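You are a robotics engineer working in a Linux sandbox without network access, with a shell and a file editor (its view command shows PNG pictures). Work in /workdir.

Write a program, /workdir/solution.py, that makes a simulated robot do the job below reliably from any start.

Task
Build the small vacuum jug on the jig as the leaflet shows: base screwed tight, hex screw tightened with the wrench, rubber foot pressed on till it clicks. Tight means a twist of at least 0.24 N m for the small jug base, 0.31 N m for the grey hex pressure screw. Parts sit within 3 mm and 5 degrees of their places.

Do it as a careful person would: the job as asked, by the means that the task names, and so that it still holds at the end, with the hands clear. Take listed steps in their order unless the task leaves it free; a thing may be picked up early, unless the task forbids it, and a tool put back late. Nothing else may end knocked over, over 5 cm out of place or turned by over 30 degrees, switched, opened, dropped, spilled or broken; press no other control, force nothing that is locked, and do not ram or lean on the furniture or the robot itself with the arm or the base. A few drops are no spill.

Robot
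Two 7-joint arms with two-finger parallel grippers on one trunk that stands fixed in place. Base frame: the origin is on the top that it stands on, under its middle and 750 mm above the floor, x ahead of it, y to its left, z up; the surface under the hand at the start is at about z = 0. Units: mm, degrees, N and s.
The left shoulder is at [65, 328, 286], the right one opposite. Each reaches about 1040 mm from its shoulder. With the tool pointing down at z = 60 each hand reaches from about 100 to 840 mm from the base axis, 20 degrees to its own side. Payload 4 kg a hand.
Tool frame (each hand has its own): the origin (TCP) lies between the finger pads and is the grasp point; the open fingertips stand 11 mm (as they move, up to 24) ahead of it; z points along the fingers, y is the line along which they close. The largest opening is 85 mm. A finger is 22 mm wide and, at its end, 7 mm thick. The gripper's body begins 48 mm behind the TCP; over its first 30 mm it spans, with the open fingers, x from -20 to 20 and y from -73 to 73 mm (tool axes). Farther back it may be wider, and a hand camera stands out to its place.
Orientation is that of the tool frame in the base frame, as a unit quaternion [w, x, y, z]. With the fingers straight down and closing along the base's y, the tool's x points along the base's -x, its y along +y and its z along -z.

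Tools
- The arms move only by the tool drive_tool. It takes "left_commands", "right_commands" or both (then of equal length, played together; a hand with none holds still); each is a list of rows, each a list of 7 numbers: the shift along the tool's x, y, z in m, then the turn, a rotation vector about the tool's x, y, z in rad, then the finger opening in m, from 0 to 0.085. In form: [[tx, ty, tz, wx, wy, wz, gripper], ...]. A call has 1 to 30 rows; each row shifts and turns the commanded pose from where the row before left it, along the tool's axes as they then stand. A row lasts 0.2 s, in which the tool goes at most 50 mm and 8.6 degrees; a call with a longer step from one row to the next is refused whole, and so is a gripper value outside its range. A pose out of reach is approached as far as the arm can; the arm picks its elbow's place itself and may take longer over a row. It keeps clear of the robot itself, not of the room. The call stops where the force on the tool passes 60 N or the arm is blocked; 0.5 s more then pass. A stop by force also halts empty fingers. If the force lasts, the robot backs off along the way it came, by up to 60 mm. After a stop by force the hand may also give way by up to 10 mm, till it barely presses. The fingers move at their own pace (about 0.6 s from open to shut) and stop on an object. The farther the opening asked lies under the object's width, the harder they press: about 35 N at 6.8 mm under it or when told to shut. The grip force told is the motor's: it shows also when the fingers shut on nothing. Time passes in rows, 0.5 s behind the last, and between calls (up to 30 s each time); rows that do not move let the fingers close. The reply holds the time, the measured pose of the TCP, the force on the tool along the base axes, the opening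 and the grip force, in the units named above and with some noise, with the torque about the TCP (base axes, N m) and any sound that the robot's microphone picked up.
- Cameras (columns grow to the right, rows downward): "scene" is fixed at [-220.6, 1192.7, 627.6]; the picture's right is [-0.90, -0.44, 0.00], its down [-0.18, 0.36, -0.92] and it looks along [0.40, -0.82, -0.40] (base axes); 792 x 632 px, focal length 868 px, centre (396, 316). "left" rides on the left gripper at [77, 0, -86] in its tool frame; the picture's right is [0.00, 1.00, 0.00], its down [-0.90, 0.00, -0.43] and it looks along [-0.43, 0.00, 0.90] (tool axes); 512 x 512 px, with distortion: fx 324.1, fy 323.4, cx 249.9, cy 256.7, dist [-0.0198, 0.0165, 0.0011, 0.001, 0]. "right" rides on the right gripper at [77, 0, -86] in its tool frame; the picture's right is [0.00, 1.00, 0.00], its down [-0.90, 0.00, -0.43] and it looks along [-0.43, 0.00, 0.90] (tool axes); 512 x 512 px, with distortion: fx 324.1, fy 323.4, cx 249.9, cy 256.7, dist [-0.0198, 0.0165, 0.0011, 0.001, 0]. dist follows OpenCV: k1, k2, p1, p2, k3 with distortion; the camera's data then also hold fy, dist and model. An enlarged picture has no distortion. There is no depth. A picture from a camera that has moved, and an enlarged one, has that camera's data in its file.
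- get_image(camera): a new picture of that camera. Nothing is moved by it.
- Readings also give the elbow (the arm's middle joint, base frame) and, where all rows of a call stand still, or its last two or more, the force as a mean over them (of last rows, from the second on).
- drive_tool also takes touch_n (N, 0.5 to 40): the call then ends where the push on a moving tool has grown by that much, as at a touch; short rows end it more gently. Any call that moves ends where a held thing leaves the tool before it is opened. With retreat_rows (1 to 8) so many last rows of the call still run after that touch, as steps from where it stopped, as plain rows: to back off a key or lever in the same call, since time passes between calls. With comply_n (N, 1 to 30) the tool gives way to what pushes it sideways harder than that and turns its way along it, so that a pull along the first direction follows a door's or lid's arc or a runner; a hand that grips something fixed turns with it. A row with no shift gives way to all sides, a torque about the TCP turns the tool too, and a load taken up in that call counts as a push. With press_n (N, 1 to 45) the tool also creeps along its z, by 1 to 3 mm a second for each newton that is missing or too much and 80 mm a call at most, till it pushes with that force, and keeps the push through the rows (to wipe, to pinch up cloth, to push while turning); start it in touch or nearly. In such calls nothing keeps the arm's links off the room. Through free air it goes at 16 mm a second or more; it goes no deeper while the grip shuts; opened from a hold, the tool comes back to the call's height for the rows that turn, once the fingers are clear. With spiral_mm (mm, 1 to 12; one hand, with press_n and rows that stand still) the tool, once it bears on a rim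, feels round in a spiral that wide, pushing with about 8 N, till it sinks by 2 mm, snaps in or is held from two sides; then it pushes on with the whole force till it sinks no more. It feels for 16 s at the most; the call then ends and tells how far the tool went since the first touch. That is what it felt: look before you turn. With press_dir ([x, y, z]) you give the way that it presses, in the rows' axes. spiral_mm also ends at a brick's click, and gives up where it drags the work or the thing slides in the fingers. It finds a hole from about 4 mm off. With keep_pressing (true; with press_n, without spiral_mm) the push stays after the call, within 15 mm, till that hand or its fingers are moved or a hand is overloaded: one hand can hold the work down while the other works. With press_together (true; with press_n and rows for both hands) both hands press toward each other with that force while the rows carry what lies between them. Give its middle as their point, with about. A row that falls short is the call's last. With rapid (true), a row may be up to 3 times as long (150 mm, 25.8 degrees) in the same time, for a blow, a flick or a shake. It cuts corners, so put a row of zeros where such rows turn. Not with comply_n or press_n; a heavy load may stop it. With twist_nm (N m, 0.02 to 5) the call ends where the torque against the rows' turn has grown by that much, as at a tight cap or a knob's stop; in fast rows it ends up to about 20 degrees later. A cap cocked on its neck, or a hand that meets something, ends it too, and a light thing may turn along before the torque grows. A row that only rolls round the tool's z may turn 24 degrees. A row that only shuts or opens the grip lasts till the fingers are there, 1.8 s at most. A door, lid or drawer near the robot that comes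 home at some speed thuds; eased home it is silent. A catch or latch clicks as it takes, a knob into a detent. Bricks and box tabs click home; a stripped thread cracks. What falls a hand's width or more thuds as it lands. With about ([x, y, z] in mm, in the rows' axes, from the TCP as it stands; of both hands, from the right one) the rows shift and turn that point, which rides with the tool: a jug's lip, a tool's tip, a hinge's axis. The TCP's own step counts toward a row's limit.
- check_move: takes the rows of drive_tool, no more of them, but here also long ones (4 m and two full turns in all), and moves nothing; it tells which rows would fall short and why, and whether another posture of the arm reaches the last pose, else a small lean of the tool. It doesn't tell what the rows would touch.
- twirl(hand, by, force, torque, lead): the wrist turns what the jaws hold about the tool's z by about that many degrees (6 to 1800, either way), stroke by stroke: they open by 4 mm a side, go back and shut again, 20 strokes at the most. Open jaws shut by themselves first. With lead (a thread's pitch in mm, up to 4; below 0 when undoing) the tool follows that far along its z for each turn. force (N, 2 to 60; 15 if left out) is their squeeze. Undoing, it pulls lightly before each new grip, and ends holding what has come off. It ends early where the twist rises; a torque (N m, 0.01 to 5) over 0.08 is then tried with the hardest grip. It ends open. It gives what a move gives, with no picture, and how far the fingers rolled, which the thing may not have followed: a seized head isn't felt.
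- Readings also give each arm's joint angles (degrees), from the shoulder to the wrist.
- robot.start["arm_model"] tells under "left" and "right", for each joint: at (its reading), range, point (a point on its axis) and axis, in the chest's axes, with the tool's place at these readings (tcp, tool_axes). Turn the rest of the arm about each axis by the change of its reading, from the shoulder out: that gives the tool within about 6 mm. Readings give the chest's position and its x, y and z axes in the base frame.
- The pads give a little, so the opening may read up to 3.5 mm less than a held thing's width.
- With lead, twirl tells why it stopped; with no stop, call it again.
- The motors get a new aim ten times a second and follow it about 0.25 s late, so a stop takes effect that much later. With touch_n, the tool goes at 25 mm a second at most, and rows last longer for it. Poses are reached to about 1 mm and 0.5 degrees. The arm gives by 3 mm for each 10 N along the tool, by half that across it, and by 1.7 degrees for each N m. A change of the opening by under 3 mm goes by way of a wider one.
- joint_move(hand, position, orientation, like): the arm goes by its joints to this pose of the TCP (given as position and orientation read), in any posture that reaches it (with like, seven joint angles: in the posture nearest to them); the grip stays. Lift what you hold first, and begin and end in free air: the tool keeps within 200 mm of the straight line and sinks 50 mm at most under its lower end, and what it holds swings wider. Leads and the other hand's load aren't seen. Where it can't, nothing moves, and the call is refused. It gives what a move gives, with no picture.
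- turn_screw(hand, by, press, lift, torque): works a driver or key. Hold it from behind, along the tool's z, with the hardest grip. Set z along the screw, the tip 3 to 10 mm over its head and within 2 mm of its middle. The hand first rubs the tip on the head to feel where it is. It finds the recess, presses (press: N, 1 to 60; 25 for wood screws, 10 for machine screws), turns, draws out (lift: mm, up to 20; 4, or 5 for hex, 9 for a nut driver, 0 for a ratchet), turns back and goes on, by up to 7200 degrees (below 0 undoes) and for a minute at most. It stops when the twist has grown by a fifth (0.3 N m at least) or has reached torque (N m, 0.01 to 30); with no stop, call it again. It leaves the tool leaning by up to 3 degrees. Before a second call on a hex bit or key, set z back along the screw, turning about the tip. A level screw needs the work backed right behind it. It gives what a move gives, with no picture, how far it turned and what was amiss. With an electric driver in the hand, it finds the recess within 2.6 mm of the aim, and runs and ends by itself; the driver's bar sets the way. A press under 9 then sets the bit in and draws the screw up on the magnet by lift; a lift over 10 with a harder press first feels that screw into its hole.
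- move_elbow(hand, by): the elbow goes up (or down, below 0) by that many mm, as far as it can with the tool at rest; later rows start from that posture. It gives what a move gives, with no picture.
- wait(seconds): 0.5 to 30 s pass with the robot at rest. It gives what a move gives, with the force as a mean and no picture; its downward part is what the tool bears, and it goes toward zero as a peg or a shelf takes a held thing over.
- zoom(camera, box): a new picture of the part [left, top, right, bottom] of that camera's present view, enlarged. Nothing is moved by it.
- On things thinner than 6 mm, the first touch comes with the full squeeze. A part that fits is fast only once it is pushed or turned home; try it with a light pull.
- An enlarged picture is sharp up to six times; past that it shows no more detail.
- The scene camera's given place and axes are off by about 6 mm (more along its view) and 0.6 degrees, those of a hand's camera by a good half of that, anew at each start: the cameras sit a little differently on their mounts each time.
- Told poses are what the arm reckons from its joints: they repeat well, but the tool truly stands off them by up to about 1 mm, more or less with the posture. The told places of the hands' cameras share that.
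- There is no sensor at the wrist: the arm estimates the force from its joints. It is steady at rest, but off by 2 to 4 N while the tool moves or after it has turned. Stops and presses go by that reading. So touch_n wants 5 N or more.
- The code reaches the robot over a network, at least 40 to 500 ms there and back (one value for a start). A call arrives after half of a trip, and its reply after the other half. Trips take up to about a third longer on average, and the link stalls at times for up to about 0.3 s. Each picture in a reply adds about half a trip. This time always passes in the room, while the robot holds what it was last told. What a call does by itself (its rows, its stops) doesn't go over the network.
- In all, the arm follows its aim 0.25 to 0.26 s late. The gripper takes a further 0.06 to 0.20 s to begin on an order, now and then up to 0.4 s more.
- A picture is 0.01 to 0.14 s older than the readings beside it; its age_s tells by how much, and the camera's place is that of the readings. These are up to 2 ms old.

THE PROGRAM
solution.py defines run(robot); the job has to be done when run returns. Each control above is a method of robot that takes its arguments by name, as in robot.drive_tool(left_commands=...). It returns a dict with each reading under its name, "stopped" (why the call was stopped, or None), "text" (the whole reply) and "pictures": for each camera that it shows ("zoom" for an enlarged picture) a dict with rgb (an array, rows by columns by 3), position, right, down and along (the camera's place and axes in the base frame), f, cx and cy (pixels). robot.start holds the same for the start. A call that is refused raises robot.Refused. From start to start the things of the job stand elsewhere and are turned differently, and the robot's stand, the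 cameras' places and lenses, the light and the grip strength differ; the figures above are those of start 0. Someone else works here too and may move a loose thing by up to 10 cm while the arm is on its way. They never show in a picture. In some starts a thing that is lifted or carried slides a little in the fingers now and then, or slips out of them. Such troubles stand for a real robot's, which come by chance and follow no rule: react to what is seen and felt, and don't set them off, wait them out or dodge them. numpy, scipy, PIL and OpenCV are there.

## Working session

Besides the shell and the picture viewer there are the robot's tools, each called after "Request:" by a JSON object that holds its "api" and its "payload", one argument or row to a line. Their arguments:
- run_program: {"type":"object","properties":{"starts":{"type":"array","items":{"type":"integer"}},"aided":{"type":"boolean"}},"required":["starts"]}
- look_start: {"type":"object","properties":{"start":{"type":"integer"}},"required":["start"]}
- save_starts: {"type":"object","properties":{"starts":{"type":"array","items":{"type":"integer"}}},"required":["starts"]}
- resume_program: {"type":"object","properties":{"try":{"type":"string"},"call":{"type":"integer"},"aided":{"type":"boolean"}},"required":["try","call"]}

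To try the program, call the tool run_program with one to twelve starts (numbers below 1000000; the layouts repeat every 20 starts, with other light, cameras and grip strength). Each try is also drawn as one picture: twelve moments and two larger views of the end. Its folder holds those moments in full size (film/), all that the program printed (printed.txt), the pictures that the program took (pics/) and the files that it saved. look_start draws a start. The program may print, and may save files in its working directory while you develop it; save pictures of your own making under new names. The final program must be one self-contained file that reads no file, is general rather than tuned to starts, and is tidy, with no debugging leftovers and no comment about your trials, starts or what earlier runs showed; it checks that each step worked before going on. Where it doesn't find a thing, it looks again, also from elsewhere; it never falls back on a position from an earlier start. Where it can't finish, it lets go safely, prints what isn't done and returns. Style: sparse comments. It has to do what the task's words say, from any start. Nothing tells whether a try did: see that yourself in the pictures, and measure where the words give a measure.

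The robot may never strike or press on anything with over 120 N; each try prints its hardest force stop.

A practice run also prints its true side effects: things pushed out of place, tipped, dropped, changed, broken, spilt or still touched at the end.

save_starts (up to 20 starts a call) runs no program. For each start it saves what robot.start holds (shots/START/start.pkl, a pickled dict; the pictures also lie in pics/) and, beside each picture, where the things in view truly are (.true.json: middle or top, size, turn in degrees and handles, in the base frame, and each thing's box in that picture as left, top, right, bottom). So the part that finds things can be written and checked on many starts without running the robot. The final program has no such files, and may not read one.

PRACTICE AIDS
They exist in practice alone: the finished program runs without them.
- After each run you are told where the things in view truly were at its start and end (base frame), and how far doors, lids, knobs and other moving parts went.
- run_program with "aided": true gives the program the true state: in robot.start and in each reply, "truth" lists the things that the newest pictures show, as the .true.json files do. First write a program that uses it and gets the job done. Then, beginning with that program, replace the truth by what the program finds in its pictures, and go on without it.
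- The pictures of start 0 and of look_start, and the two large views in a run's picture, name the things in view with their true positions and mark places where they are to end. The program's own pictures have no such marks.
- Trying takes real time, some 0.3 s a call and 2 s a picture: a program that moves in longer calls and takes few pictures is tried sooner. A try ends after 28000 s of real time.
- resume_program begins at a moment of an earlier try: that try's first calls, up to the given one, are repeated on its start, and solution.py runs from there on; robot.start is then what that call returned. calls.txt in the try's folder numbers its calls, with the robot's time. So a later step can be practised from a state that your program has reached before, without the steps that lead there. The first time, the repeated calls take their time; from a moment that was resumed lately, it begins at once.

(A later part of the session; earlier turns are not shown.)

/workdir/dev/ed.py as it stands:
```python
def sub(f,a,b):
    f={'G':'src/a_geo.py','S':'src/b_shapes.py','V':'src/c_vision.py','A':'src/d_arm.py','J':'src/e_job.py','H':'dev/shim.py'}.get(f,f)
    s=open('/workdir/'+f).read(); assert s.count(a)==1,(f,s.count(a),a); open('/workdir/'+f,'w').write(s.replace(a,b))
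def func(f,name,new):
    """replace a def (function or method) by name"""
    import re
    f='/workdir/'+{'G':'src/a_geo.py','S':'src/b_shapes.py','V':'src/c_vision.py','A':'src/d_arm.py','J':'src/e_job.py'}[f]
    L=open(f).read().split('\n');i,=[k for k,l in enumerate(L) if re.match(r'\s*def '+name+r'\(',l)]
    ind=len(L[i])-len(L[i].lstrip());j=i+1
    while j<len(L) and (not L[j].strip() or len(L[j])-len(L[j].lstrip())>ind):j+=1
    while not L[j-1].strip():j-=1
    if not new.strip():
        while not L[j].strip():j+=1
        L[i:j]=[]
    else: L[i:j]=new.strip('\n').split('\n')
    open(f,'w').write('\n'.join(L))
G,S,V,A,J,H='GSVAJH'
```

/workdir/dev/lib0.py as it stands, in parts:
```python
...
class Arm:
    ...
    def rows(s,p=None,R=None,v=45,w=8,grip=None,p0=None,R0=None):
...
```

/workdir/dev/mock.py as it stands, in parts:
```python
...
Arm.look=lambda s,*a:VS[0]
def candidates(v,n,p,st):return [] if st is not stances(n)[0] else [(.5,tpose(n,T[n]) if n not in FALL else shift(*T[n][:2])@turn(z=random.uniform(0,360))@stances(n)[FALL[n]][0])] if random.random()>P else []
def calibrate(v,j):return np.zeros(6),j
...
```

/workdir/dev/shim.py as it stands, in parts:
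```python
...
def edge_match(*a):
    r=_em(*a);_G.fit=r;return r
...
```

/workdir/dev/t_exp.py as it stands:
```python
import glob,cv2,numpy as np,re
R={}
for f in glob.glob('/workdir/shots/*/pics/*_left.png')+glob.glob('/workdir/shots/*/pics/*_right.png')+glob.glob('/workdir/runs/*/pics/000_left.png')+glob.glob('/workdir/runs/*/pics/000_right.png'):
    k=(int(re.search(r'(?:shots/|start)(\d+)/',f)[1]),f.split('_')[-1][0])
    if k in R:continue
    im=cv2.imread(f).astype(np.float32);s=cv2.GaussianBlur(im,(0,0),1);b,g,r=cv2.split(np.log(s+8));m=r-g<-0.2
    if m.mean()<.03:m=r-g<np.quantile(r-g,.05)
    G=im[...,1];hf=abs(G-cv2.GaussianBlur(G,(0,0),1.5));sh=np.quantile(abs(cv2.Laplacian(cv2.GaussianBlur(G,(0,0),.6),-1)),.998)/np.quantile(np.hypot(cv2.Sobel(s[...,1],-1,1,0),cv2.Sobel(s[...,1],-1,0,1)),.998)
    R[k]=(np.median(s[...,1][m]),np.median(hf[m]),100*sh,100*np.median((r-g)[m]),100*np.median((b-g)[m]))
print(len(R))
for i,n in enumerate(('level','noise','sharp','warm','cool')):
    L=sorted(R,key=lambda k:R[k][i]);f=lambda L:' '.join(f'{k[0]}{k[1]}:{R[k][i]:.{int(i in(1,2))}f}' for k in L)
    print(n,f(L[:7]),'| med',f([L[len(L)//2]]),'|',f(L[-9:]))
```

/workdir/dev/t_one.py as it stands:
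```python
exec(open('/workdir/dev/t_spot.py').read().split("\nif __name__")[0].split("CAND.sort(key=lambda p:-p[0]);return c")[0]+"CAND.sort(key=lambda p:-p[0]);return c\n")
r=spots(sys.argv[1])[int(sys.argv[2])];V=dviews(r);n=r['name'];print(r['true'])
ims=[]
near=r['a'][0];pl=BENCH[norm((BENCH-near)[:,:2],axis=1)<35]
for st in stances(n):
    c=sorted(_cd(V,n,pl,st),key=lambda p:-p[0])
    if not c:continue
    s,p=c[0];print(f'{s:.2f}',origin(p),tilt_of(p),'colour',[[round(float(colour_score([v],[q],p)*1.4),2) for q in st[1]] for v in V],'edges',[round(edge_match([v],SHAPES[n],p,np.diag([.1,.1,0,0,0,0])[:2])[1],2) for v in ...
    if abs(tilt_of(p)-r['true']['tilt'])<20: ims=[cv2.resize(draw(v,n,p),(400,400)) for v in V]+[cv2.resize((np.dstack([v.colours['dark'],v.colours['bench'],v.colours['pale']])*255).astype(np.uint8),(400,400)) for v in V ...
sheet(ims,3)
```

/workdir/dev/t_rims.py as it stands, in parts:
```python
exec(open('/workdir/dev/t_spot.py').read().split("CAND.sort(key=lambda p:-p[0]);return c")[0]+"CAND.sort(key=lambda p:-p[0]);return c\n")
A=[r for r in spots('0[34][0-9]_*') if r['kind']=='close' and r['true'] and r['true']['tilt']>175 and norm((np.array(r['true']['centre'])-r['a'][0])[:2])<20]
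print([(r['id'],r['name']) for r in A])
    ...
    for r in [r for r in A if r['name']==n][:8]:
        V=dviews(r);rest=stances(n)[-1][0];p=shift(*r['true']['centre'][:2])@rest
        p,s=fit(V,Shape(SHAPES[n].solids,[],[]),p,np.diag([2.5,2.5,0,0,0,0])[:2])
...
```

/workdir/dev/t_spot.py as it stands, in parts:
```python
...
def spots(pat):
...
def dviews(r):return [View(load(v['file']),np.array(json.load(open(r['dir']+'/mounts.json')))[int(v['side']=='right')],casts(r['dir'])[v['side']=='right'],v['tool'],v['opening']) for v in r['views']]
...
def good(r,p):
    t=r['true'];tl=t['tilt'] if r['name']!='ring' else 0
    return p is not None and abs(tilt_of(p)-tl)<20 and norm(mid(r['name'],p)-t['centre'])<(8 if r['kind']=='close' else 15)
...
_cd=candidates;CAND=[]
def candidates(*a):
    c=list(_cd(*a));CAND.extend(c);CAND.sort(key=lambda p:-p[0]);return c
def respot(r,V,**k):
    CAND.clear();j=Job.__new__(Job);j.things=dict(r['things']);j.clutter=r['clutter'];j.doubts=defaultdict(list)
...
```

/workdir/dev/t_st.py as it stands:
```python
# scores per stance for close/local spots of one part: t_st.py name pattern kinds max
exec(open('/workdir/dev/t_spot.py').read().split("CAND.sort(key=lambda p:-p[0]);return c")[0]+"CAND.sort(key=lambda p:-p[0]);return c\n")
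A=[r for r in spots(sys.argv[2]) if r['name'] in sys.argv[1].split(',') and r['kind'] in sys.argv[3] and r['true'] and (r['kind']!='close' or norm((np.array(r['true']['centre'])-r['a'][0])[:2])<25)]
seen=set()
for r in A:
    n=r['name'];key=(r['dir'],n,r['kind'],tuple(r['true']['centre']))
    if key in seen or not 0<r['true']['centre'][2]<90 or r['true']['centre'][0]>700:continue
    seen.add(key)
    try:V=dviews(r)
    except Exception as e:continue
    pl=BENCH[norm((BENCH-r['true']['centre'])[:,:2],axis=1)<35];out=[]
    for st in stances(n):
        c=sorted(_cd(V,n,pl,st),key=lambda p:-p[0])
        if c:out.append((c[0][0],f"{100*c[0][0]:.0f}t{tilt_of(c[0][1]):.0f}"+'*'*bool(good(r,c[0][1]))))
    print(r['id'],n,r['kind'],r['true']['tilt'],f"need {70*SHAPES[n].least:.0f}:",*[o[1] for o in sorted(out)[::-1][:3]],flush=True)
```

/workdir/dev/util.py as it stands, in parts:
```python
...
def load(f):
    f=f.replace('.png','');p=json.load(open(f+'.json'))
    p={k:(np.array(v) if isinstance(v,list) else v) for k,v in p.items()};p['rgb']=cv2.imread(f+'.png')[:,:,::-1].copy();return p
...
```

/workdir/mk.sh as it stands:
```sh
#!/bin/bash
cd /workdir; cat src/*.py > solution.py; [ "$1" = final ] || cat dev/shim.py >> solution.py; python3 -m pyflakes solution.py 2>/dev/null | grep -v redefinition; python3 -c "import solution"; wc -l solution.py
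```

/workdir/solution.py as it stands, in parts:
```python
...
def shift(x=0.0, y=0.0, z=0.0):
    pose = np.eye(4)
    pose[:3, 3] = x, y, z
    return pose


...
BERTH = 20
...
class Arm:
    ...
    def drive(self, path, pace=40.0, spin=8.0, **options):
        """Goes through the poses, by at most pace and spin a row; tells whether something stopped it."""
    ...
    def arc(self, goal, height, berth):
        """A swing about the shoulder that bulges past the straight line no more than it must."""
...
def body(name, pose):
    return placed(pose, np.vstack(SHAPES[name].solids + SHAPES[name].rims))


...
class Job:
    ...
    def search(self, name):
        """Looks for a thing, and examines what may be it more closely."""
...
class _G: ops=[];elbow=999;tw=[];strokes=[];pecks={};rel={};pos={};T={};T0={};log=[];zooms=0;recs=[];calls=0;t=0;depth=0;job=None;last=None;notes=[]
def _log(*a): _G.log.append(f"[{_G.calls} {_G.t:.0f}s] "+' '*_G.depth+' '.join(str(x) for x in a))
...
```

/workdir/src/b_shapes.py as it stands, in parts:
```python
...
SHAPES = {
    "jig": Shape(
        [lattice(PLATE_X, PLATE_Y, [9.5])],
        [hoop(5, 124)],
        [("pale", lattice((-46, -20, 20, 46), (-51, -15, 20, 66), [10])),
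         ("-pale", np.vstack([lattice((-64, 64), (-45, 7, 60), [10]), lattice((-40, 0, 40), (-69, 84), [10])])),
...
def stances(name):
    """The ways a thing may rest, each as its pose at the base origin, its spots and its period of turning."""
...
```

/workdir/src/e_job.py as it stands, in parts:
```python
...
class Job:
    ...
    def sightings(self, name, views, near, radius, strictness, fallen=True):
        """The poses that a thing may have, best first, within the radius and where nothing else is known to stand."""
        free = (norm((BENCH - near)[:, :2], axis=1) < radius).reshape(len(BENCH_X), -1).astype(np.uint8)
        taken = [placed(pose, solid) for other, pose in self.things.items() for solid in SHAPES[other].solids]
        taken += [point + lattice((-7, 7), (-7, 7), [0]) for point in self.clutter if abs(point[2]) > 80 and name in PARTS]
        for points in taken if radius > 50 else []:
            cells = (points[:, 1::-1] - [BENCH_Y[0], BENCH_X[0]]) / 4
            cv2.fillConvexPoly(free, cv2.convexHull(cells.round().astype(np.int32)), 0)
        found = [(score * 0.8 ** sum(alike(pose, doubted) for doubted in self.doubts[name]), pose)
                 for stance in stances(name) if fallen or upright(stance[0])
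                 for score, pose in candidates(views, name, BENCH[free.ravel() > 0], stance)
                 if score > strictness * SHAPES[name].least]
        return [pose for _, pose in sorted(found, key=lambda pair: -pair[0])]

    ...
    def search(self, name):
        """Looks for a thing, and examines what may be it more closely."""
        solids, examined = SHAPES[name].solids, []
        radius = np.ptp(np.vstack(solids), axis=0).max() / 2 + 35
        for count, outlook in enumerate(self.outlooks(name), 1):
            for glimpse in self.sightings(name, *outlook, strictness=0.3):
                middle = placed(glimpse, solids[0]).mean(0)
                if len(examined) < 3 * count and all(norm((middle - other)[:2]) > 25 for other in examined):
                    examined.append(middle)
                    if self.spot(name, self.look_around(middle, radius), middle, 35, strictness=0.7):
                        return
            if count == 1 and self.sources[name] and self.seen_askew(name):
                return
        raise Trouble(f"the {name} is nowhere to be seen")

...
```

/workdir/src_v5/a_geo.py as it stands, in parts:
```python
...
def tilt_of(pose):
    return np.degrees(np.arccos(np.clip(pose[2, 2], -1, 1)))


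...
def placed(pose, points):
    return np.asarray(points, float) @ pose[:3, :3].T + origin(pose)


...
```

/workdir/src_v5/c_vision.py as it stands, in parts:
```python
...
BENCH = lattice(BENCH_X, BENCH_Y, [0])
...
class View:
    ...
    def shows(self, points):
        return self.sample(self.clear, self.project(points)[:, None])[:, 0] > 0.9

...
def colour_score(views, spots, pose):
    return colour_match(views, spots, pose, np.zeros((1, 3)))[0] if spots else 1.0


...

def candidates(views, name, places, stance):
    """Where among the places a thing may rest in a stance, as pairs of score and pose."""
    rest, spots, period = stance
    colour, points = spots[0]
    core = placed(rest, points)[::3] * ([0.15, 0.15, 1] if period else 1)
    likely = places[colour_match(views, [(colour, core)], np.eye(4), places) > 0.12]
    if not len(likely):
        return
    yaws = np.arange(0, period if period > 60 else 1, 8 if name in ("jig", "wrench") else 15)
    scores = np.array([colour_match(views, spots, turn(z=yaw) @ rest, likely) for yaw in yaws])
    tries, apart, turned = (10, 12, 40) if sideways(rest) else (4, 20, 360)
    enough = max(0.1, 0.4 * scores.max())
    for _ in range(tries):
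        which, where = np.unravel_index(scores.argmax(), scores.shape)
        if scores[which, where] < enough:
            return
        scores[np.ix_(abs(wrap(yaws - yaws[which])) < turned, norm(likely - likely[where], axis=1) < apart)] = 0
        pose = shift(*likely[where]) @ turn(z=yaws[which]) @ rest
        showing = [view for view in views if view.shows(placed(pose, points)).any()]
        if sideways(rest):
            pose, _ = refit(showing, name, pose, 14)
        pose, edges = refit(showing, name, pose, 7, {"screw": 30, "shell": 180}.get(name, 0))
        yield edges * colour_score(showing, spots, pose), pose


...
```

```bash
cd /workdir && sed "s/0\[34\]\[0-9\]_\*/0[234][0-9]_*/; s/\['tilt'\]>175/['tilt']<3 and r['true']['centre'][2]>0/; s/rest=stances(n)\[-1\]\[0\]/rest=stances(n)[0][0]/; s/^print(\[(r.*//; s/\[:8\]:/[:12]:/" dev/t_rims.py > dev/t_rims0.py && python3 dev/t_rims0.py; python3 dev/t_one.py 028_start69 14; cp v/a.png v/b.png; python3 dev/t_one.py 045_start317 10; python3 -c "
import cv2,numpy as np
cv2.imwrite('/workdir/v/a.png',np.vstack([cv2.imread('/workdir/v/b.png')[:400],cv2.imread('/workdir/v/a.png')[:400]]))"
```

```text
foot 36 [(27.75, 22.0, 0.69), (29.0, 1.5, 0.36)]
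cushion 15 [(21.5, 9.5, 0.75), (22.0, 2.5, 0.66), (17.0, 14.5, 0.64), (17.5, -2.0, 0.25)]
base 24 [(9.5, 67.0, 0.78), (23.0, 74.0, 0.64), (22.75, 68.0, 0.64), (25.0, 74.0, 0.63), (35.75, 27.0, 0.44), (26.5, 61.0, 0.44), (36.75, 5.5, 0.41), (2.0, 21.5, 0.35), (2.0, 50.5, 0.34)]
screw 12 [(13.75, 21.0, 0.69), (14.5, 11.0, 0.48), (5.5, -2.0, 0.16), (6.75, 1.5, 0.16)]
{'name': 'grey rubber foot', 'centre': [275.0, -368.0, 11.0], 'size': [58.0, 58.0, 22.0], 'yaw': -79.0, 'tilt': 0, 'foot_top_z': [0.0, 22.0]}
0.11 [ 275.91 -365.99    0.  ] 0.0 colour [[1.0, 1.0, 1.0], [1.0, 1.0, 1.0], [1.0, 1.0, 1.0]] edges [-0.01, 0.04, 0.38]
0.03 [ 277.44 -379.5    29.  ] 90.0 colour [[1.0, 0.52], [0.99, 0.51], [0.85, 0.63]] edges [0.09, 0.04, 0.06]
0.06 [ 275.94 -365.9    21.8 ] 180.0 colour [[1.0, 0.91], [1.0, 0.98], [1.0, 0.96]] edges [-0.02, 0.02, 0.25]
{'name': 'small jug base', 'centre': [82.0, -165.0, 38.0], 'size': [72.0, 72.0, 75.0], 'yaw': 8.0, 'tilt': 0, 'foot_top_z': [0.0, 75.0], 'handles': [[82.0, -165.0, 65.0]]}
0.11 [  81.83 -163.47    0.  ] 0.0 colour [[0.66, 0.86], [0.95, 1.0], [0.92, 0.88]] edges [0.04, 0.24, 0.24]
0.04 [  54.12 -158.1    41.01] 102.0 colour [[1.0, 0.94], [1.0, 0.88], [1.0, 0.95]] edges [0.03, 0.04, 0.03]
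0.01 [  87.15 -153.13   75.7 ] 180.0 colour [[0.98, 0.76], [1.0, 0.9], [0.91, 0.77]] edges [0.03, 0.02, 0.01]
```

View /workdir/v/a.png

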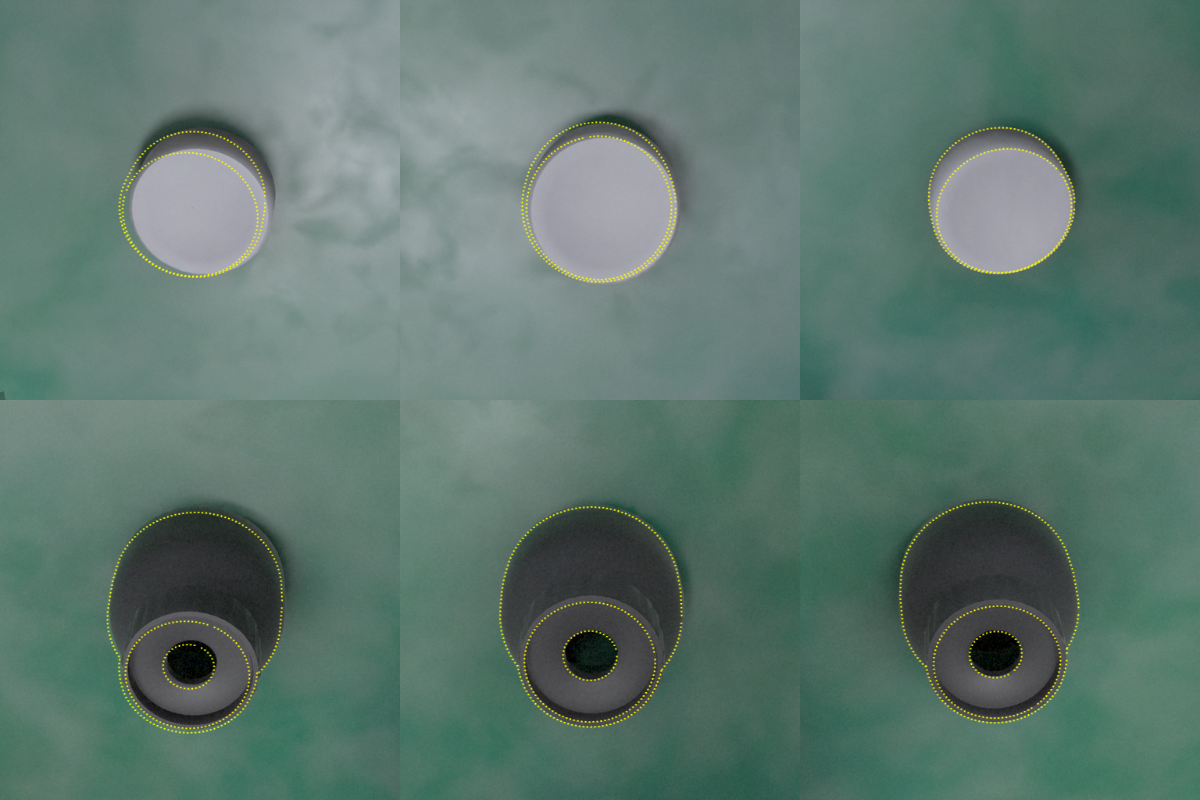

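```bash
cd /workdir && cat > dev/t_play.py <<'EOF'
exec(open('/workdir/dev/t_spot.py').read().split("CAND.sort(key=lambda p:-p[0]);return c")[0]+"CAND.sort(key=lambda p:-p[0]);return c\n")
A=[r for r in spots('0[234][0-9]_*') if r['kind']=='close' and r['true']]
seen=set();B=[]
for r in A:
    key=(r['dir'],r['name'],tuple((r['a'][0][:2]/40).round()),r['true']['tilt']//10)
    if key not in seen:seen.add(key);B.append(r)
out=[];t0=time.time()
import random;random.seed(1);random.shuffle(B)
B.sort(key=lambda r:norm((np.array(r['true']['centre'])-r['a'][0])[:2])>25)
for r in B[int(sys.argv[1])::2]:
    if time.time()-t0>420:break
    n=r['name']
    try:V=dviews(r)
    except Exception as e:continue
    pl=BENCH[norm((BENCH-r['a'][0])[:,:2],axis=1)<35];C=[]
    for st in stances(n):
        for s,p in _cd(V,n,pl,st):
            sh=[v for v in V if v.shows(placed(p,st[1][0][1])).any()]
            if not sh:continue
            col=colour_score(sh,st[1],p)
            C.append((s,*[col*np.mean([edge_match([v],SHAPES[n],p,np.eye(6)[:2]*k)[1] for v in sh]) for k in (1.5,3)],tilt_of(p),bool(good(r,p))))
    out.append((r['id'],n,norm((np.array(r['true']['centre'])-r['a'][0])[:2])<25 and r['true']['centre'][2]<90,r['true']['tilt'],C))
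pickle.dump(out,open(f'/workdir/v/play{sys.argv[1]}.pkl','wb'));print(len(out),len(B))
EOF
python3 dev/t_play.py 0 & python3 dev/t_play.py 1; wait; python3 - <<'EOF'
import pickle,numpy as np
O=sum([pickle.load(open(f'/workdir/v/play{k}.pkl','rb')) for k in (0,1)],[])
for n in sorted({o[1] for o in O}):
    for k in range(3):
        G=[];B=[];W=0
        for i,m,there,t,C in O:
            if m!=n:continue
            g=max([c[k] for c in C if c[4]],default=None);b=max([c[k] for c in C if not c[4]],default=0)
            if g is not None:G.append(g);W+=b>g
            elif not there:B.append(b)
        print(n,k,'good',len(G),(100*np.sort(G)[:7]).astype(int),int(100*np.median(G)),'wrong',W,'false',len(B),(100*np.sort(B)[::-1][:6]).astype(int))
EOF
```

```text
75 352
80 352
base 0 good 20 [ 1  4  8 10 10 11 12] 16 wrong 1 false 0 []
base 1 good 20 [ 1  5 14 16 16 17 17] 20 wrong 1 false 0 []
base 2 good 20 [ 2  5 14 16 17 17 17] 20 wrong 1 false 0 []
cushion 0 good 13 [23 25 29 30 37 38 39] 39 wrong 0 false 0 []
cushion 1 good 13 [33 35 35 38 39 39 40] 40 wrong 0 false 0 []
cushion 2 good 13 [33 35 37 38 39 39 40] 40 wrong 0 false 0 []
foot 0 good 12 [11 12 15 17 21 22 25] 23 wrong 0 false 0 []
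foot 1 good 12 [20 21 27 27 28 29 30] 29 wrong 0 false 0 []
foot 2 good 12 [21 27 29 30 30 31 31] 31 wrong 0 false 0 []
liner 0 good 15 [ 6 12 13 16 18 19 20] 20 wrong 0 false 0 []
liner 1 good 15 [ 6 14 20 21 21 21 22] 23 wrong 0 false 0 []
liner 2 good 15 [ 6 14 20 21 21 21 22] 23 wrong 0 false 0 []
ring 0 good 10 [17 28 34 35 36 36 40] 36 wrong 0 false 0 []
ring 1 good 10 [30 33 36 36 37 37 41] 37 wrong 0 false 0 []
ring 2 good 10 [30 33 36 36 37 37 41] 37 wrong 0 false 0 []
screw 0 good 16 [11 16 16 18 20 21 21] 22 wrong 0 false 0 []
screw 1 good 16 [16 17 21 21 21 22 25] 25 wrong 0 false 0 []
screw 2 good 16 [16 17 21 21 21 22 25] 25 wrong 0 false 0 []
shell 0 good 31 [ 4  7  7  9 11 11 12] 16 wrong 2 false 0 []
shell 1 good 31 [ 4  9 10 12 13 13 14] 19 wrong 2 false 0 []
shell 2 good 31 [ 4  9 10 12 13 13 14] 19 wrong 2 false 0 []
wrench 0 good 34 [ 5  7 13 13 15 15 15] 17 wrong 0 false 0 []
wrench 1 good 34 [ 6  8 14 15 15 16 16] 18 wrong 0 false 0 []
wrench 2 good 34 [ 6  8 14 15 15 16 16] 18 wrong 0 false 0 []
```

```bash
cd /workdir && sed -i "s/\[:2\])>25)$/[:2])<=25)/; s/>420:break/>200:break/" dev/t_play.py && grep -n "B.sort" dev/t_play.py && (python3 dev/t_play.py 0 & python3 dev/t_play.py 1; wait); python3 - <<'EOF'
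import pickle,numpy as np
O=sum([pickle.load(open(f'/workdir/v/play{k}.pkl','rb')) for k in (0,1)],[])
for n in sorted({o[1] for o in O}):
    for k in range(3):
        B=[max([c[k] for c in C if not c[4]],default=0) for i,m,there,t,C in O if m==n and not there]
        print(n,k,'false',len(B),(100*np.sort(B)[::-1][:10]).round(1))
EOF
```

```text
9:B.sort(key=lambda r:norm((np.array(r['true']['centre'])-r['a'][0])[:2])<=25)
36 352
38 352
base 0 false 3 [3.9 0.7 0. ]
base 1 false 3 [4.1 0.8 0. ]
base 2 false 3 [4.3 1.  0. ]
foot 0 false 12 [6.3 5.6 5.5 4.4 4.4 4.4 4.4 4.4 4.1 3.9]
foot 1 false 12 [8.7 7.8 7.  6.9 5.7 5.7 5.4 5.3 4.8 4.7]
foot 2 false 12 [8.9 8.5 8.2 7.3 6.9 6.4 6.2 6.  4.9 4.8]
liner 0 false 7 [5.6 4.4 4.2 3.3 3.3 3.  3. ]
liner 1 false 7 [6.7 5.6 4.9 4.7 4.2 3.4 3.2]
liner 2 false 7 [7.  5.7 5.3 5.2 4.4 3.5 3.2]
ring 0 false 2 [3.5 3. ]
ring 1 false 2 [4.8 4.7]
ring 2 false 2 [6.2 5.6]
screw 0 false 2 [5.3 5.2]
screw 1 false 2 [6.8 6. ]
screw 2 false 2 [7.7 6. ]
shell 0 false 2 [2.8 2.6]
shell 1 false 2 [3.  2.9]
shell 2 false 2 [3.4 3. ]
wrench 0 false 46 [7.5 7.  6.8 5.  4.7 4.6 4.6 4.4 4.3 4.1]
wrench 1 false 46 [7.8 7.7 7.2 7.  5.8 5.4 5.3 5.2 5.1 5.1]
wrench 2 false 46 [8.8 8.2 7.9 7.4 7.  7.  6.5 5.7 5.4 5.4]
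```

```bash
cd /workdir && python3 - <<'EOF'
import sys;sys.path.insert(0,'dev')
from ed import *
sub(V,'def candidates(views, name, places, stance):','def candidates(views, name, places, stance, close):')
sub(V,'''        yield edges * colour_score(showing, spots, pose), pose
''','''        if close and showing:
            # Enlarged views disagree by more than an edge's width.
            edges = np.mean([edge_match([view], SHAPES[name], pose, 1.5 * np.eye(2, 6))[1] for view in showing])
        yield edges * colour_score(showing, spots, pose), pose
''')
sub(J,'''        free = (norm((BENCH - near)[:, :2], axis=1) < radius)''','''        close = radius < 50
        free = (norm((BENCH - near)[:, :2], axis=1) < radius)''')
sub(J,'for points in taken if radius > 50 else []:','for points in [] if close else taken:')
sub(J,'BENCH[free.ravel() > 0], stance)','BENCH[free.ravel() > 0], stance, close)')
sub(J,'middle, 35, strictness=0.7)','middle, 35, strictness=0.9)')
EOF
sed -i 's/def candidates(v,n,p,st):/def candidates(v,n,p,st,c):/' dev/mock.py; sed -i 's/_cd(V,n,pl,st)/_cd(V,n,pl,st,r["kind"]=="close")/' dev/t_st.py dev/t_one.py; grep -n "candidates(" dev/t_det.py dev/t_exp.py dev/t_yaw.py | cut -c1-120; ./mk.sh
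```

```text
1500 solution.py
```

```bash
cd /workdir && python3 - <<'EOF'
import glob,re,collections
C=collections.defaultdict(list)
fs=[f for f in sorted(glob.glob('/workdir/runs/0*/log.txt')) if f.split('/')[-2][:3] in('021','022','023','026','028','032','033','034','038','045','046')]
for f in fs:
    for l in open(f):
        if 'left the tool' in l:
            m=re.search(r'\] \[([-\d.]+), ([-\d.]+), ([-\d.]+)\].* T(\w{3})\[([-\d, ]+)\] y\S+ t(\d+)',l)
            if m:C[m[4]].append(f"z{float(m[3]):.0f}t{m[6]}")
print(len(fs))
for k,v in C.items():print(k,len(v),*v)
EOF
cat > dev/e_slip.py <<'EOF'

_cr=Job.carry;_SL={}
def _carry(s,pose):
    rng=_SL.setdefault('rng',np.random.default_rng(int(abs(s.arms[0].mount[0])*1e6)%99999))
    if 'todo' not in _SL:_SL['todo']=list(rng.choice(NAMES,COUNT,replace=False))
    if s.held not in _SL['todo']:return _cr(s,pose)
    n=s.held;_SL['todo'].remove(n);arm=s.arm;_G.notes.append('INJ '+n);_log('INJ',n)
    goal=pose@inv(s.grip);hang=max(t[2,3]-body(n,t@s.grip)[:,2].min() for t in (arm.tool,goal));h=s.skyline+25+max(hang,30)
    path=[shift(z=h-arm.tool[2,3])@arm.tool]+arm.arc(goal,h,BERTH);real=arm.robot
    class R:
        def drive_tool(_,**k):
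            (key,rows),=k.items();i=int(rng.uniform(2,max(3,.6*len(rows))));rows=rows[:i+3]
            for r in rows[i:]:r[6]=min(arm.load_width+5,85)/1000
            return real.drive_tool(**{key:rows[-27:]+[[0.]*6+[arm.jaws/1000]]*3})
    arm.robot=R()
    try:arm.drive(path[:22])
    finally:arm.robot=real
    return _cr(s,pose)
Job.carry=_carry
_tg=Job.tighten
_run0=_run
def _run(robot):
    _run0(robot);_G.notes=[x for x in _G.notes if not x.startswith(('slide','search','h'))];_G.strokes=[]
EOF
./mk.sh; (echo; echo "NAMES=['shell','cushion','base','screw','wrench','foot'];COUNT=3"; cat dev/e_slip.py) >> solution.py; python3 -c "import solution"
```

```text
92
she 3 z147t0 z255t83 z256t0
cus 3 z213t180 z215t0 z215t180
lin 1 z273t0
wre 12 z253t95 z253t95 z128t95 z231t95 z273t150 z244t150 z219t95 z276t95 z216t95 z271t95 z272t95 z155t95
foo 3 z248t0 z248t149 z249t180
bas 2 z283t20 z267t103
1500 solution.py
```

Request:
{"api": "run_program", "payload": {
  "starts": [272,273,274,275,276,277,278,279],
  "aided": true
}}

```text
start 272: the program ran to its end; ended at 1439 s after 608 calls; force stops 0; side effects: sj shell was dropped, not set down; sj wrench was dropped, not set down; picture: runs/047_start272/film.png
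truly, at the start (base frame, mm): small jug shell middle [120.0, 129.0, 53.0], turned -157.0 degrees; small seal ring middle [385.0, 286.0, 37.0], turned -90.0 degrees; small glass liner middle [259.0, 386.0, 66.0], turned -67.0 degrees; red rubber cushion middle [375.0, 71.0, 7.0], turned -90.0 degrees; small jug base middle [208.0, -164.0, 38.0], turned 158.0 degrees; grey hex pressure screw middle [431.0, -87.0, 11.0], turned -21.0 degrees; grey rubber foot middle [185.0, -360.0, 11.0], turned 117.0 degrees; bench socket wrench middle [401.0, -297.0, 36.0], turned -69.0 degrees; leaflet middle [595.0, -34.0, 133.0], turned -90.0 degrees
truly, at the end (base frame, mm): small jug shell middle [324.0, -48.0, 63.0], turned -92.0 degrees; small seal ring middle [325.0, -60.0, 26.0], turned -132.0 degrees; small glass liner middle [324.0, -60.0, 95.0], turned -92.0 degrees; red rubber cushion middle [325.0, -60.0, 159.0], turned -117.0 degrees; small jug base middle [324.0, -60.0, 144.0], turned 176.0 degrees; grey hex pressure screw middle [324.0, -60.0, 178.0], turned -104.0 degrees; grey rubber foot middle [324.0, -60.0, 185.0], turned 156.0 degrees; bench socket wrench middle [403.0, -298.0, 36.0], turned 111.0 degrees
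Trying again: a part slipped out of the fingers.
Trying again: a part slipped out of the fingers.
Trying again: a part slipped out of the fingers.
The jug is built.
elbow 420 cpu 224 ['INJ shell', 'via shell 83>83', 'via shell 83>0', 'INJ wrench', 'via wrench 150>95', 'via wrench 95>0', 'INJ foot']

start 273: the program ran to its end; ended at 853 s after 246 calls; force stops 0; side effects: none; picture: runs/047_start273/film.png
truly, at the start (base frame, mm): small jug shell middle [284.0, 225.0, 53.0], turned -130.0 degrees; small seal ring middle [385.0, 386.0, 37.0], turned -90.0 degrees; small glass liner middle [490.0, 288.0, 66.0], turned 18.0 degrees; red rubber cushion middle [186.0, 83.0, 7.0], turned -58.0 degrees; small jug base middle [177.0, -37.0, 38.0], turned 84.0 degrees; grey hex pressure screw middle [364.0, -261.0, 11.0], turned 87.0 degrees; grey rubber foot middle [161.0, -336.0, 11.0], turned 120.0 degrees; bench socket wrench middle [412.0, -114.0, 36.0], turned -111.0 degrees; leaflet middle [597.0, -12.0, 133.0], turned -86.0 degrees; box of cushions middle [655.0, 510.0, 30.0], turned -85.0 degrees
truly, at the end (base frame, mm): small jug shell middle [194.0, 283.0, 28.0], turned 124.0 degrees; small seal ring middle [385.0, 386.0, 37.0], turned -90.0 degrees; small glass liner middle [490.0, 288.0, 66.0], turned 18.0 degrees; red rubber cushion middle [186.0, 83.0, 7.0], turned -58.0 degrees; small jug base middle [177.0, -37.0, 38.0], turned 84.0 degrees; grey hex pressure screw middle [364.0, -261.0, 11.0], turned 87.0 degrees; grey rubber foot middle [161.0, -336.0, 11.0], turned 120.0 degrees
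Trying again: a part slipped out of the fingers.
Trying again: a part slipped out of the fingers.
Trying again: the shell is out of reach.
Trying again: the shell is out of reach.
Trying again: the shell is out of reach.
Trying again: the shell is out of reach.
Stopped: the shell is out of reach. Not done: shell on the jig, seal ring in the shell, liner in the shell, cushion on the liner, base on the shell, base screwed tight, screw in the base, screw started, wrench on the screw, screw tightened, wrench off the screw, screw checked, foot on the base, foot pressed home, wrench put back.
elbow 518 cpu 602 ['INJ shell', 'via shell 83>0', 'via shell 83>0', 'via shell 83>0', 'via shell 83>83', 'via shell 83>83', 'via shell 83>0']

start 274: the program ran to its end; ended at 1235 s after 596 calls; force stops 0; side effects: none; picture: runs/047_start274/film.png
truly, at the start (base frame, mm): small jug shell middle [387.0, 94.0, 53.0], turned 65.0 degrees; small seal ring middle [335.0, 436.0, 37.0], turned -90.0 degrees; small glass liner middle [186.0, 308.0, 66.0], turned -149.0 degrees; red rubber cushion middle [174.0, 221.0, 7.0], turned 152.0 degrees; small jug base middle [223.0, -162.0, 38.0], turned -162.0 degrees; grey hex pressure screw middle [146.0, -206.0, 11.0], turned 97.0 degrees; grey rubber foot middle [287.0, -323.0, 11.0], turned 99.0 degrees; leaflet middle [555.0, 110.0, 133.0], turned -91.0 degrees; bench socket wrench middle [341.0, -89.0, 36.0], turned -107.0 degrees
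truly, at the end (base frame, mm): small jug shell middle [274.0, 101.0, 63.0], turned -92.0 degrees; small seal ring middle [274.0, 90.0, 26.0], turned -156.0 degrees; small jug base middle [274.0, 90.0, 144.0], turned -144.0 degrees; grey rubber foot middle [274.0, 90.0, 185.0], turned 175.0 degrees
Trying again: a part slipped out of the fingers.
Trying again: a part slipped out of the fingers.
Trying again: a part slipped out of the fingers.
The jug is built.
elbow 475 cpu 197 ['INJ shell', 'via shell 83>83', 'via shell 83>0', 'INJ screw', 'INJ foot']

start 275: the program ran to its end; ended at 1246 s after 568 calls; force stops 0; side effects: sj base on the floor; picture: runs/047_start275/film.png
truly, at the start (base frame, mm): small jug shell middle [414.0, 43.0, 53.0], turned -129.0 degrees; small seal ring middle [385.0, 286.0, 37.0], turned -90.0 degrees; small glass liner middle [136.0, 218.0, 66.0], turned 100.0 degrees; red rubber cushion middle [507.0, 209.0, 7.0], turned -171.0 degrees; small jug base middle [193.0, -364.0, 38.0], turned -25.0 degrees; grey hex pressure screw middle [289.0, -178.0, 11.0], turned -13.0 degrees; grey rubber foot middle [225.0, -267.0, 11.0], turned -9.0 degrees; leaflet middle [619.0, -60.0, 133.0], turned -90.0 degrees; bench socket wrench middle [470.0, -186.0, 36.0], turned -85.0 degrees
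truly, at the end (base frame, mm): small jug shell middle [325.0, -48.0, 63.0], turned -90.0 degrees; small seal ring middle [326.0, -59.0, 26.0], turned -106.0 degrees; small glass liner middle [325.0, -59.0, 95.0], turned 100.0 degrees; red rubber cushion middle [325.0, -59.0, 160.0], turned 149.0 degrees; small jug base middle [462.0, -838.0, -717.0], turned 157.0 degrees; grey hex pressure screw middle [289.0, -178.0, 11.0], turned -13.0 degrees; grey rubber foot middle [225.0, -267.0, 11.0], turned -9.0 degrees
Trying again: a part slipped out of the fingers.
Trying again: the base is nowhere to be seen.
Trying again: the base is nowhere to be seen.
Trying again: the base is nowhere to be seen.
Trying again: the base is nowhere to be seen.
Stopped: the base is nowhere to be seen. Not done: base on the shell, base screwed tight, screw in the base, screw started, wrench on the screw, screw tightened, wrench off the screw, screw checked, foot on the base, foot pressed home, wrench put back.
elbow 478 cpu 162 ['INJ base', 'moved base 297', 'moved base 297', 'moved base 157', 'moved base 57', 'moved base 51']

start 276: the program ran to its end; ended at 1385 s after 655 calls; force stops 0; side effects: none; picture: runs/047_start276/film.png
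truly, at the start (base frame, mm): small jug shell middle [266.0, 101.0, 53.0], turned -39.0 degrees; small seal ring middle [385.0, 286.0, 37.0], turned -90.0 degrees; small glass liner middle [236.0, 269.0, 66.0], turned -144.0 degrees; red rubber cushion middle [431.0, 88.0, 7.0], turned -49.0 degrees; small jug base middle [158.0, -235.0, 38.0], turned -96.0 degrees; grey hex pressure screw middle [450.0, -46.0, 11.0], turned 115.0 degrees; grey rubber foot middle [414.0, -219.0, 11.0], turned 69.0 degrees; leaflet middle [595.0, -55.0, 133.0], turned -92.0 degrees; bench socket wrench middle [299.0, -311.0, 36.0], turned -75.0 degrees
truly, at the end (base frame, mm): small jug shell middle [325.0, -48.0, 63.0], turned -92.0 degrees; small seal ring middle [325.0, -60.0, 26.0], turned -133.0 degrees; small glass liner middle [325.0, -60.0, 95.0], turned -169.0 degrees; red rubber cushion middle [324.0, -60.0, 159.0], turned 139.0 degrees; small jug base middle [324.0, -60.0, 144.0], turned 118.0 degrees; grey hex pressure screw middle [324.0, -60.0, 178.0], turned 16.0 degrees; grey rubber foot middle [324.0, -60.0, 185.0], turned 89.0 degrees; bench socket wrench middle [299.0, -312.0, 36.0], turned -75.0 degrees
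Trying again: a part slipped out of the fingers.
Trying again: a part slipped out of the fingers.
Trying again: a part slipped out of the fingers.
The jug is built.
elbow 438 cpu 135 ['INJ cushion', 'via cushion 180>90', 'via cushion 90>0', 'INJ base', 'via base 180>102', 'via base 102>0', 'INJ foot']

start 277: the program ran to its end; ended at 717 s after 218 calls; force stops 0; side effects: none; picture: runs/047_start277/film.png
truly, at the start (base frame, mm): small jug shell middle [81.0, 208.0, 53.0], turned -115.0 degrees; small seal ring middle [335.0, 536.0, 37.0], turned -90.0 degrees; small glass liner middle [297.0, 352.0, 66.0], turned -177.0 degrees; red rubber cushion middle [199.0, 418.0, 7.0], turned 48.0 degrees; small jug base middle [84.0, -163.0, 38.0], turned 14.0 degrees; grey hex pressure screw middle [98.0, 41.0, 11.0], turned 88.0 degrees; grey rubber foot middle [336.0, -216.0, 11.0], turned -43.0 degrees; bench socket wrench middle [406.0, 6.0, 36.0], turned -92.0 degrees; leaflet middle [558.0, 238.0, 133.0], turned -90.0 degrees; box of cushions middle [605.0, 660.0, 30.0], turned -85.0 degrees; box of rubber feet middle [595.0, -270.0, 35.0], turned -94.0 degrees
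truly, at the end (base frame, mm): small jug shell middle [131.0, 237.0, 28.0], turned -29.0 degrees; small seal ring middle [335.0, 536.0, 37.0], turned -90.0 degrees; small glass liner middle [297.0, 352.0, 66.0], turned -177.0 degrees; red rubber cushion middle [199.0, 418.0, 7.0], turned 48.0 degrees; small jug base middle [84.0, -163.0, 38.0], turned 14.0 degrees; grey hex pressure screw middle [98.0, 41.0, 11.0], turned 88.0 degrees; grey rubber foot middle [336.0, -216.0, 11.0], turned -43.0 degrees; leaflet middle [558.0, 238.0, 133.0], turned -90.0 degrees; bench socket wrench middle [406.0, 6.0, 36.0], turned -92.0 degrees
Trying again: a part slipped out of the fingers.
Trying again: the shell is out of reach.
Trying again: the shell is out of reach.
Trying again: the shell is out of reach.
Trying again: the shell is out of reach.
Stopped: the shell is out of reach. Not done: shell on the jig, seal ring in the shell, liner in the shell, cushion on the liner, base on the shell, base screwed tight, screw in the base, screw started, wrench on the screw, screw tightened, wrench off the screw, screw checked, foot on the base, foot pressed home, wrench put back.
e "solution.py", line 1435, in g
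    try: r=f(s,*a,**k)
           ~^^^^^^^^^^
  File "solution.py", line 623, in drive
    reply = self.robot.drive_tool(**{f"{self.side}_commands": rows[first:first + 30]}, **options)
  File "solution.py", line 1416, in f
    if _tm.process_time()-_G.t0>700: raise RuntimeError('cpu')
                                     ^^^^^^^^^^^^^^^^^^^^^^^^^
RuntimeError: cpu

elbow 501 cpu 704 ['INJ shell', 'slide shell [-25 -16 186  83]', 'search shell', 'via shell 83>83', 'search shell', 'via shell 83>83', 'search shell', 'via shell 83>83', 'search shell', 'via shell 83>83', 'search shell', 'search shell', 'search shell', 'search shell', 'search shell']

start 278: the program ran to its end; ended at 2614 s after 1005 calls; force stops 0; side effects: sj wrench was dropped, not set down; sj shell was dropped, not set down; picture: runs/047_start278/film.png
truly, at the start (base frame, mm): small jug shell middle [321.0, 222.0, 53.0], turned -140.0 degrees; small seal ring middle [285.0, 486.0, 37.0], turned -90.0 degrees; small glass liner middle [187.0, 286.0, 66.0], turned -157.0 degrees; red rubber cushion middle [74.0, 158.0, 7.0], turned 126.0 degrees; small jug base middle [118.0, 4.0, 38.0], turned 171.0 degrees; grey rubber foot middle [321.0, -328.0, 11.0], turned -28.0 degrees; bench socket wrench middle [354.0, -123.0, 36.0], turned -72.0 degrees; leaflet middle [519.0, 140.0, 133.0], turned -90.0 degrees; box of rubber feet middle [545.0, -320.0, 35.0], turned -94.0 degrees
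truly, at the end (base frame, mm): small jug shell middle [224.0, 152.0, 63.0], turned -92.0 degrees; small seal ring middle [224.0, 140.0, 26.0], turned -135.0 degrees; small glass liner middle [224.0, 140.0, 95.0], turned -177.0 degrees; small jug base middle [224.0, 140.0, 144.0], turned 149.0 degrees; grey hex pressure screw middle [224.0, 140.0, 181.0], turned 71.0 degrees; grey rubber foot middle [321.0, -328.0, 11.0], turned -28.0 degrees; bench socket wrench middle [269.0, -88.0, 20.0], turned -30.0 degrees; box of cushions middle [555.0, 610.0, 30.0], turned -85.0 degrees
Trying again: a part slipped out of the fingers.
Trying again: a part slipped out of the fingers.
Trying again: a part slipped out of the fingers.
Trying again: the wrench could not be picked up.
e "solution.py", line 1435, in g
    try: r=f(s,*a,**k)
           ~^^^^^^^^^^
  File "solution.py", line 623, in drive
    reply = self.robot.drive_tool(**{f"{self.side}_commands": rows[first:first + 30]}, **options)
  File "solution.py", line 1416, in f
    if _tm.process_time()-_G.t0>700: raise RuntimeError('cpu')
                                     ^^^^^^^^^^^^^^^^^^^^^^^^^
RuntimeError: cpu

elbow 447 cpu 701 ['INJ shell', 'slide shell [ 45 -80 185  83]', 'search shell', 'via shell 83>83', 'slide shell [ 1  0 -3  4]', 'slide shell [ 1  1 -4  6]', 'search shell', 'via shell 83>0', 'search shell', 'moved shell 80', 'search shell', 'h-1', 'INJ cushion', 'slide cushion [ -3 -25 193   0]', 'search cushion', 'INJ wrench', 'slide wrench [-42  75 233  95]', 'search wrench', 'via wrench 95>95', 'search wrench', 'via wrench 95>95', 'search wrench', 'via wrench 95>95', 'search wrench', 'via wrench 95>95', 'search wrench', 'via wrench 95>95', 'search wrench', 'via wrench 95>95', 'search wrench', 'via wrench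 95>95', 'search wrench', 'via wrench 95>95', 'search wrench', 'via wrench 95>95', 'search wrench', 'via wrench 95>95', 'search wrench', 'via wrench 95>95', 'search wrench', 'via wrench 95>95', 'search wrench', 'via wrench 95>95', 'search wrench', 'via wrench 95>95', 'search wrench', 'via wrench 95>95', 'search wrench', 'via wrench 95>95', 'search wrench', 'via wrench 95>95', 'search wrench', 'via wrench 95>95', 'search wrench', 'via wrench 95>95', 'search wrench', 'via wrench 95>95'] b2 b12 b46 b59 s-3

start 279: the program ran to its end; ended at 1579 s after 567 calls; force stops 0; side effects: none; picture: runs/047_start279/film.png
truly, at the start (base frame, mm): small jug shell middle [339.0, 152.0, 53.0], turned 105.0 degrees; small seal ring middle [335.0, 336.0, 37.0], turned -90.0 degrees; small glass liner middle [67.0, 201.0, 66.0], turned -100.0 degrees; red rubber cushion middle [249.0, 408.0, 7.0], turned -111.0 degrees; small jug base middle [122.0, 76.0, 38.0], turned 174.0 degrees; grey hex pressure screw middle [368.0, -34.0, 11.0], turned 175.0 degrees; grey rubber foot middle [254.0, -246.0, 11.0], turned 117.0 degrees; leaflet middle [559.0, -48.0, 133.0], turned -93.0 degrees; bench socket wrench middle [384.0, -253.0, 36.0], turned -98.0 degrees
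truly, at the end (base frame, mm): small jug shell middle [343.0, 349.0, 59.0], turned -112.0 degrees; small seal ring middle [335.0, 337.0, 37.0], turned -86.0 degrees; small glass liner middle [67.0, 201.0, 66.0], turned -100.0 degrees; red rubber cushion middle [249.0, 408.0, 7.0], turned -111.0 degrees; small jug base middle [122.0, 76.0, 38.0], turned 174.0 degrees; grey hex pressure screw middle [368.0, -34.0, 11.0], turned 175.0 degrees; grey rubber foot middle [254.0, -246.0, 11.0], turned 117.0 degrees; bench socket wrench middle [384.0, -253.0, 36.0], turned -98.0 degrees; box of rubber feet middle [595.0, -470.0, 35.0], turned -94.0 degrees
Trying again: a part slipped out of the fingers.
Trying again: the shell is nowhere to be seen.
Trying again: the shell is nowhere to be seen.
e "solution.py", line 1435, in g
    try: r=f(s,*a,**k)
           ~^^^^^^^^^^
  File "solution.py", line 623, in drive
    reply = self.robot.drive_tool(**{f"{self.side}_commands": rows[first:first + 30]}, **options)
  File "solution.py", line 1416, in f
    if _tm.process_time()-_G.t0>700: raise RuntimeError('cpu')
                                     ^^^^^^^^^^^^^^^^^^^^^^^^^
RuntimeError: cpu

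elbow 519 cpu 706 ['INJ shell', 'slide shell [ 142 -173  152  180]', 'search shell', 'via shell 83>0', 'search shell', 'via shell 83>83', 'search shell', 'via shell 83>83', 'search shell', 'via shell 83>83', 'search shell', 'via shell 83>83', 'search shell', 'via shell 83>83', 'search shell', 'via shell 83>83']
```

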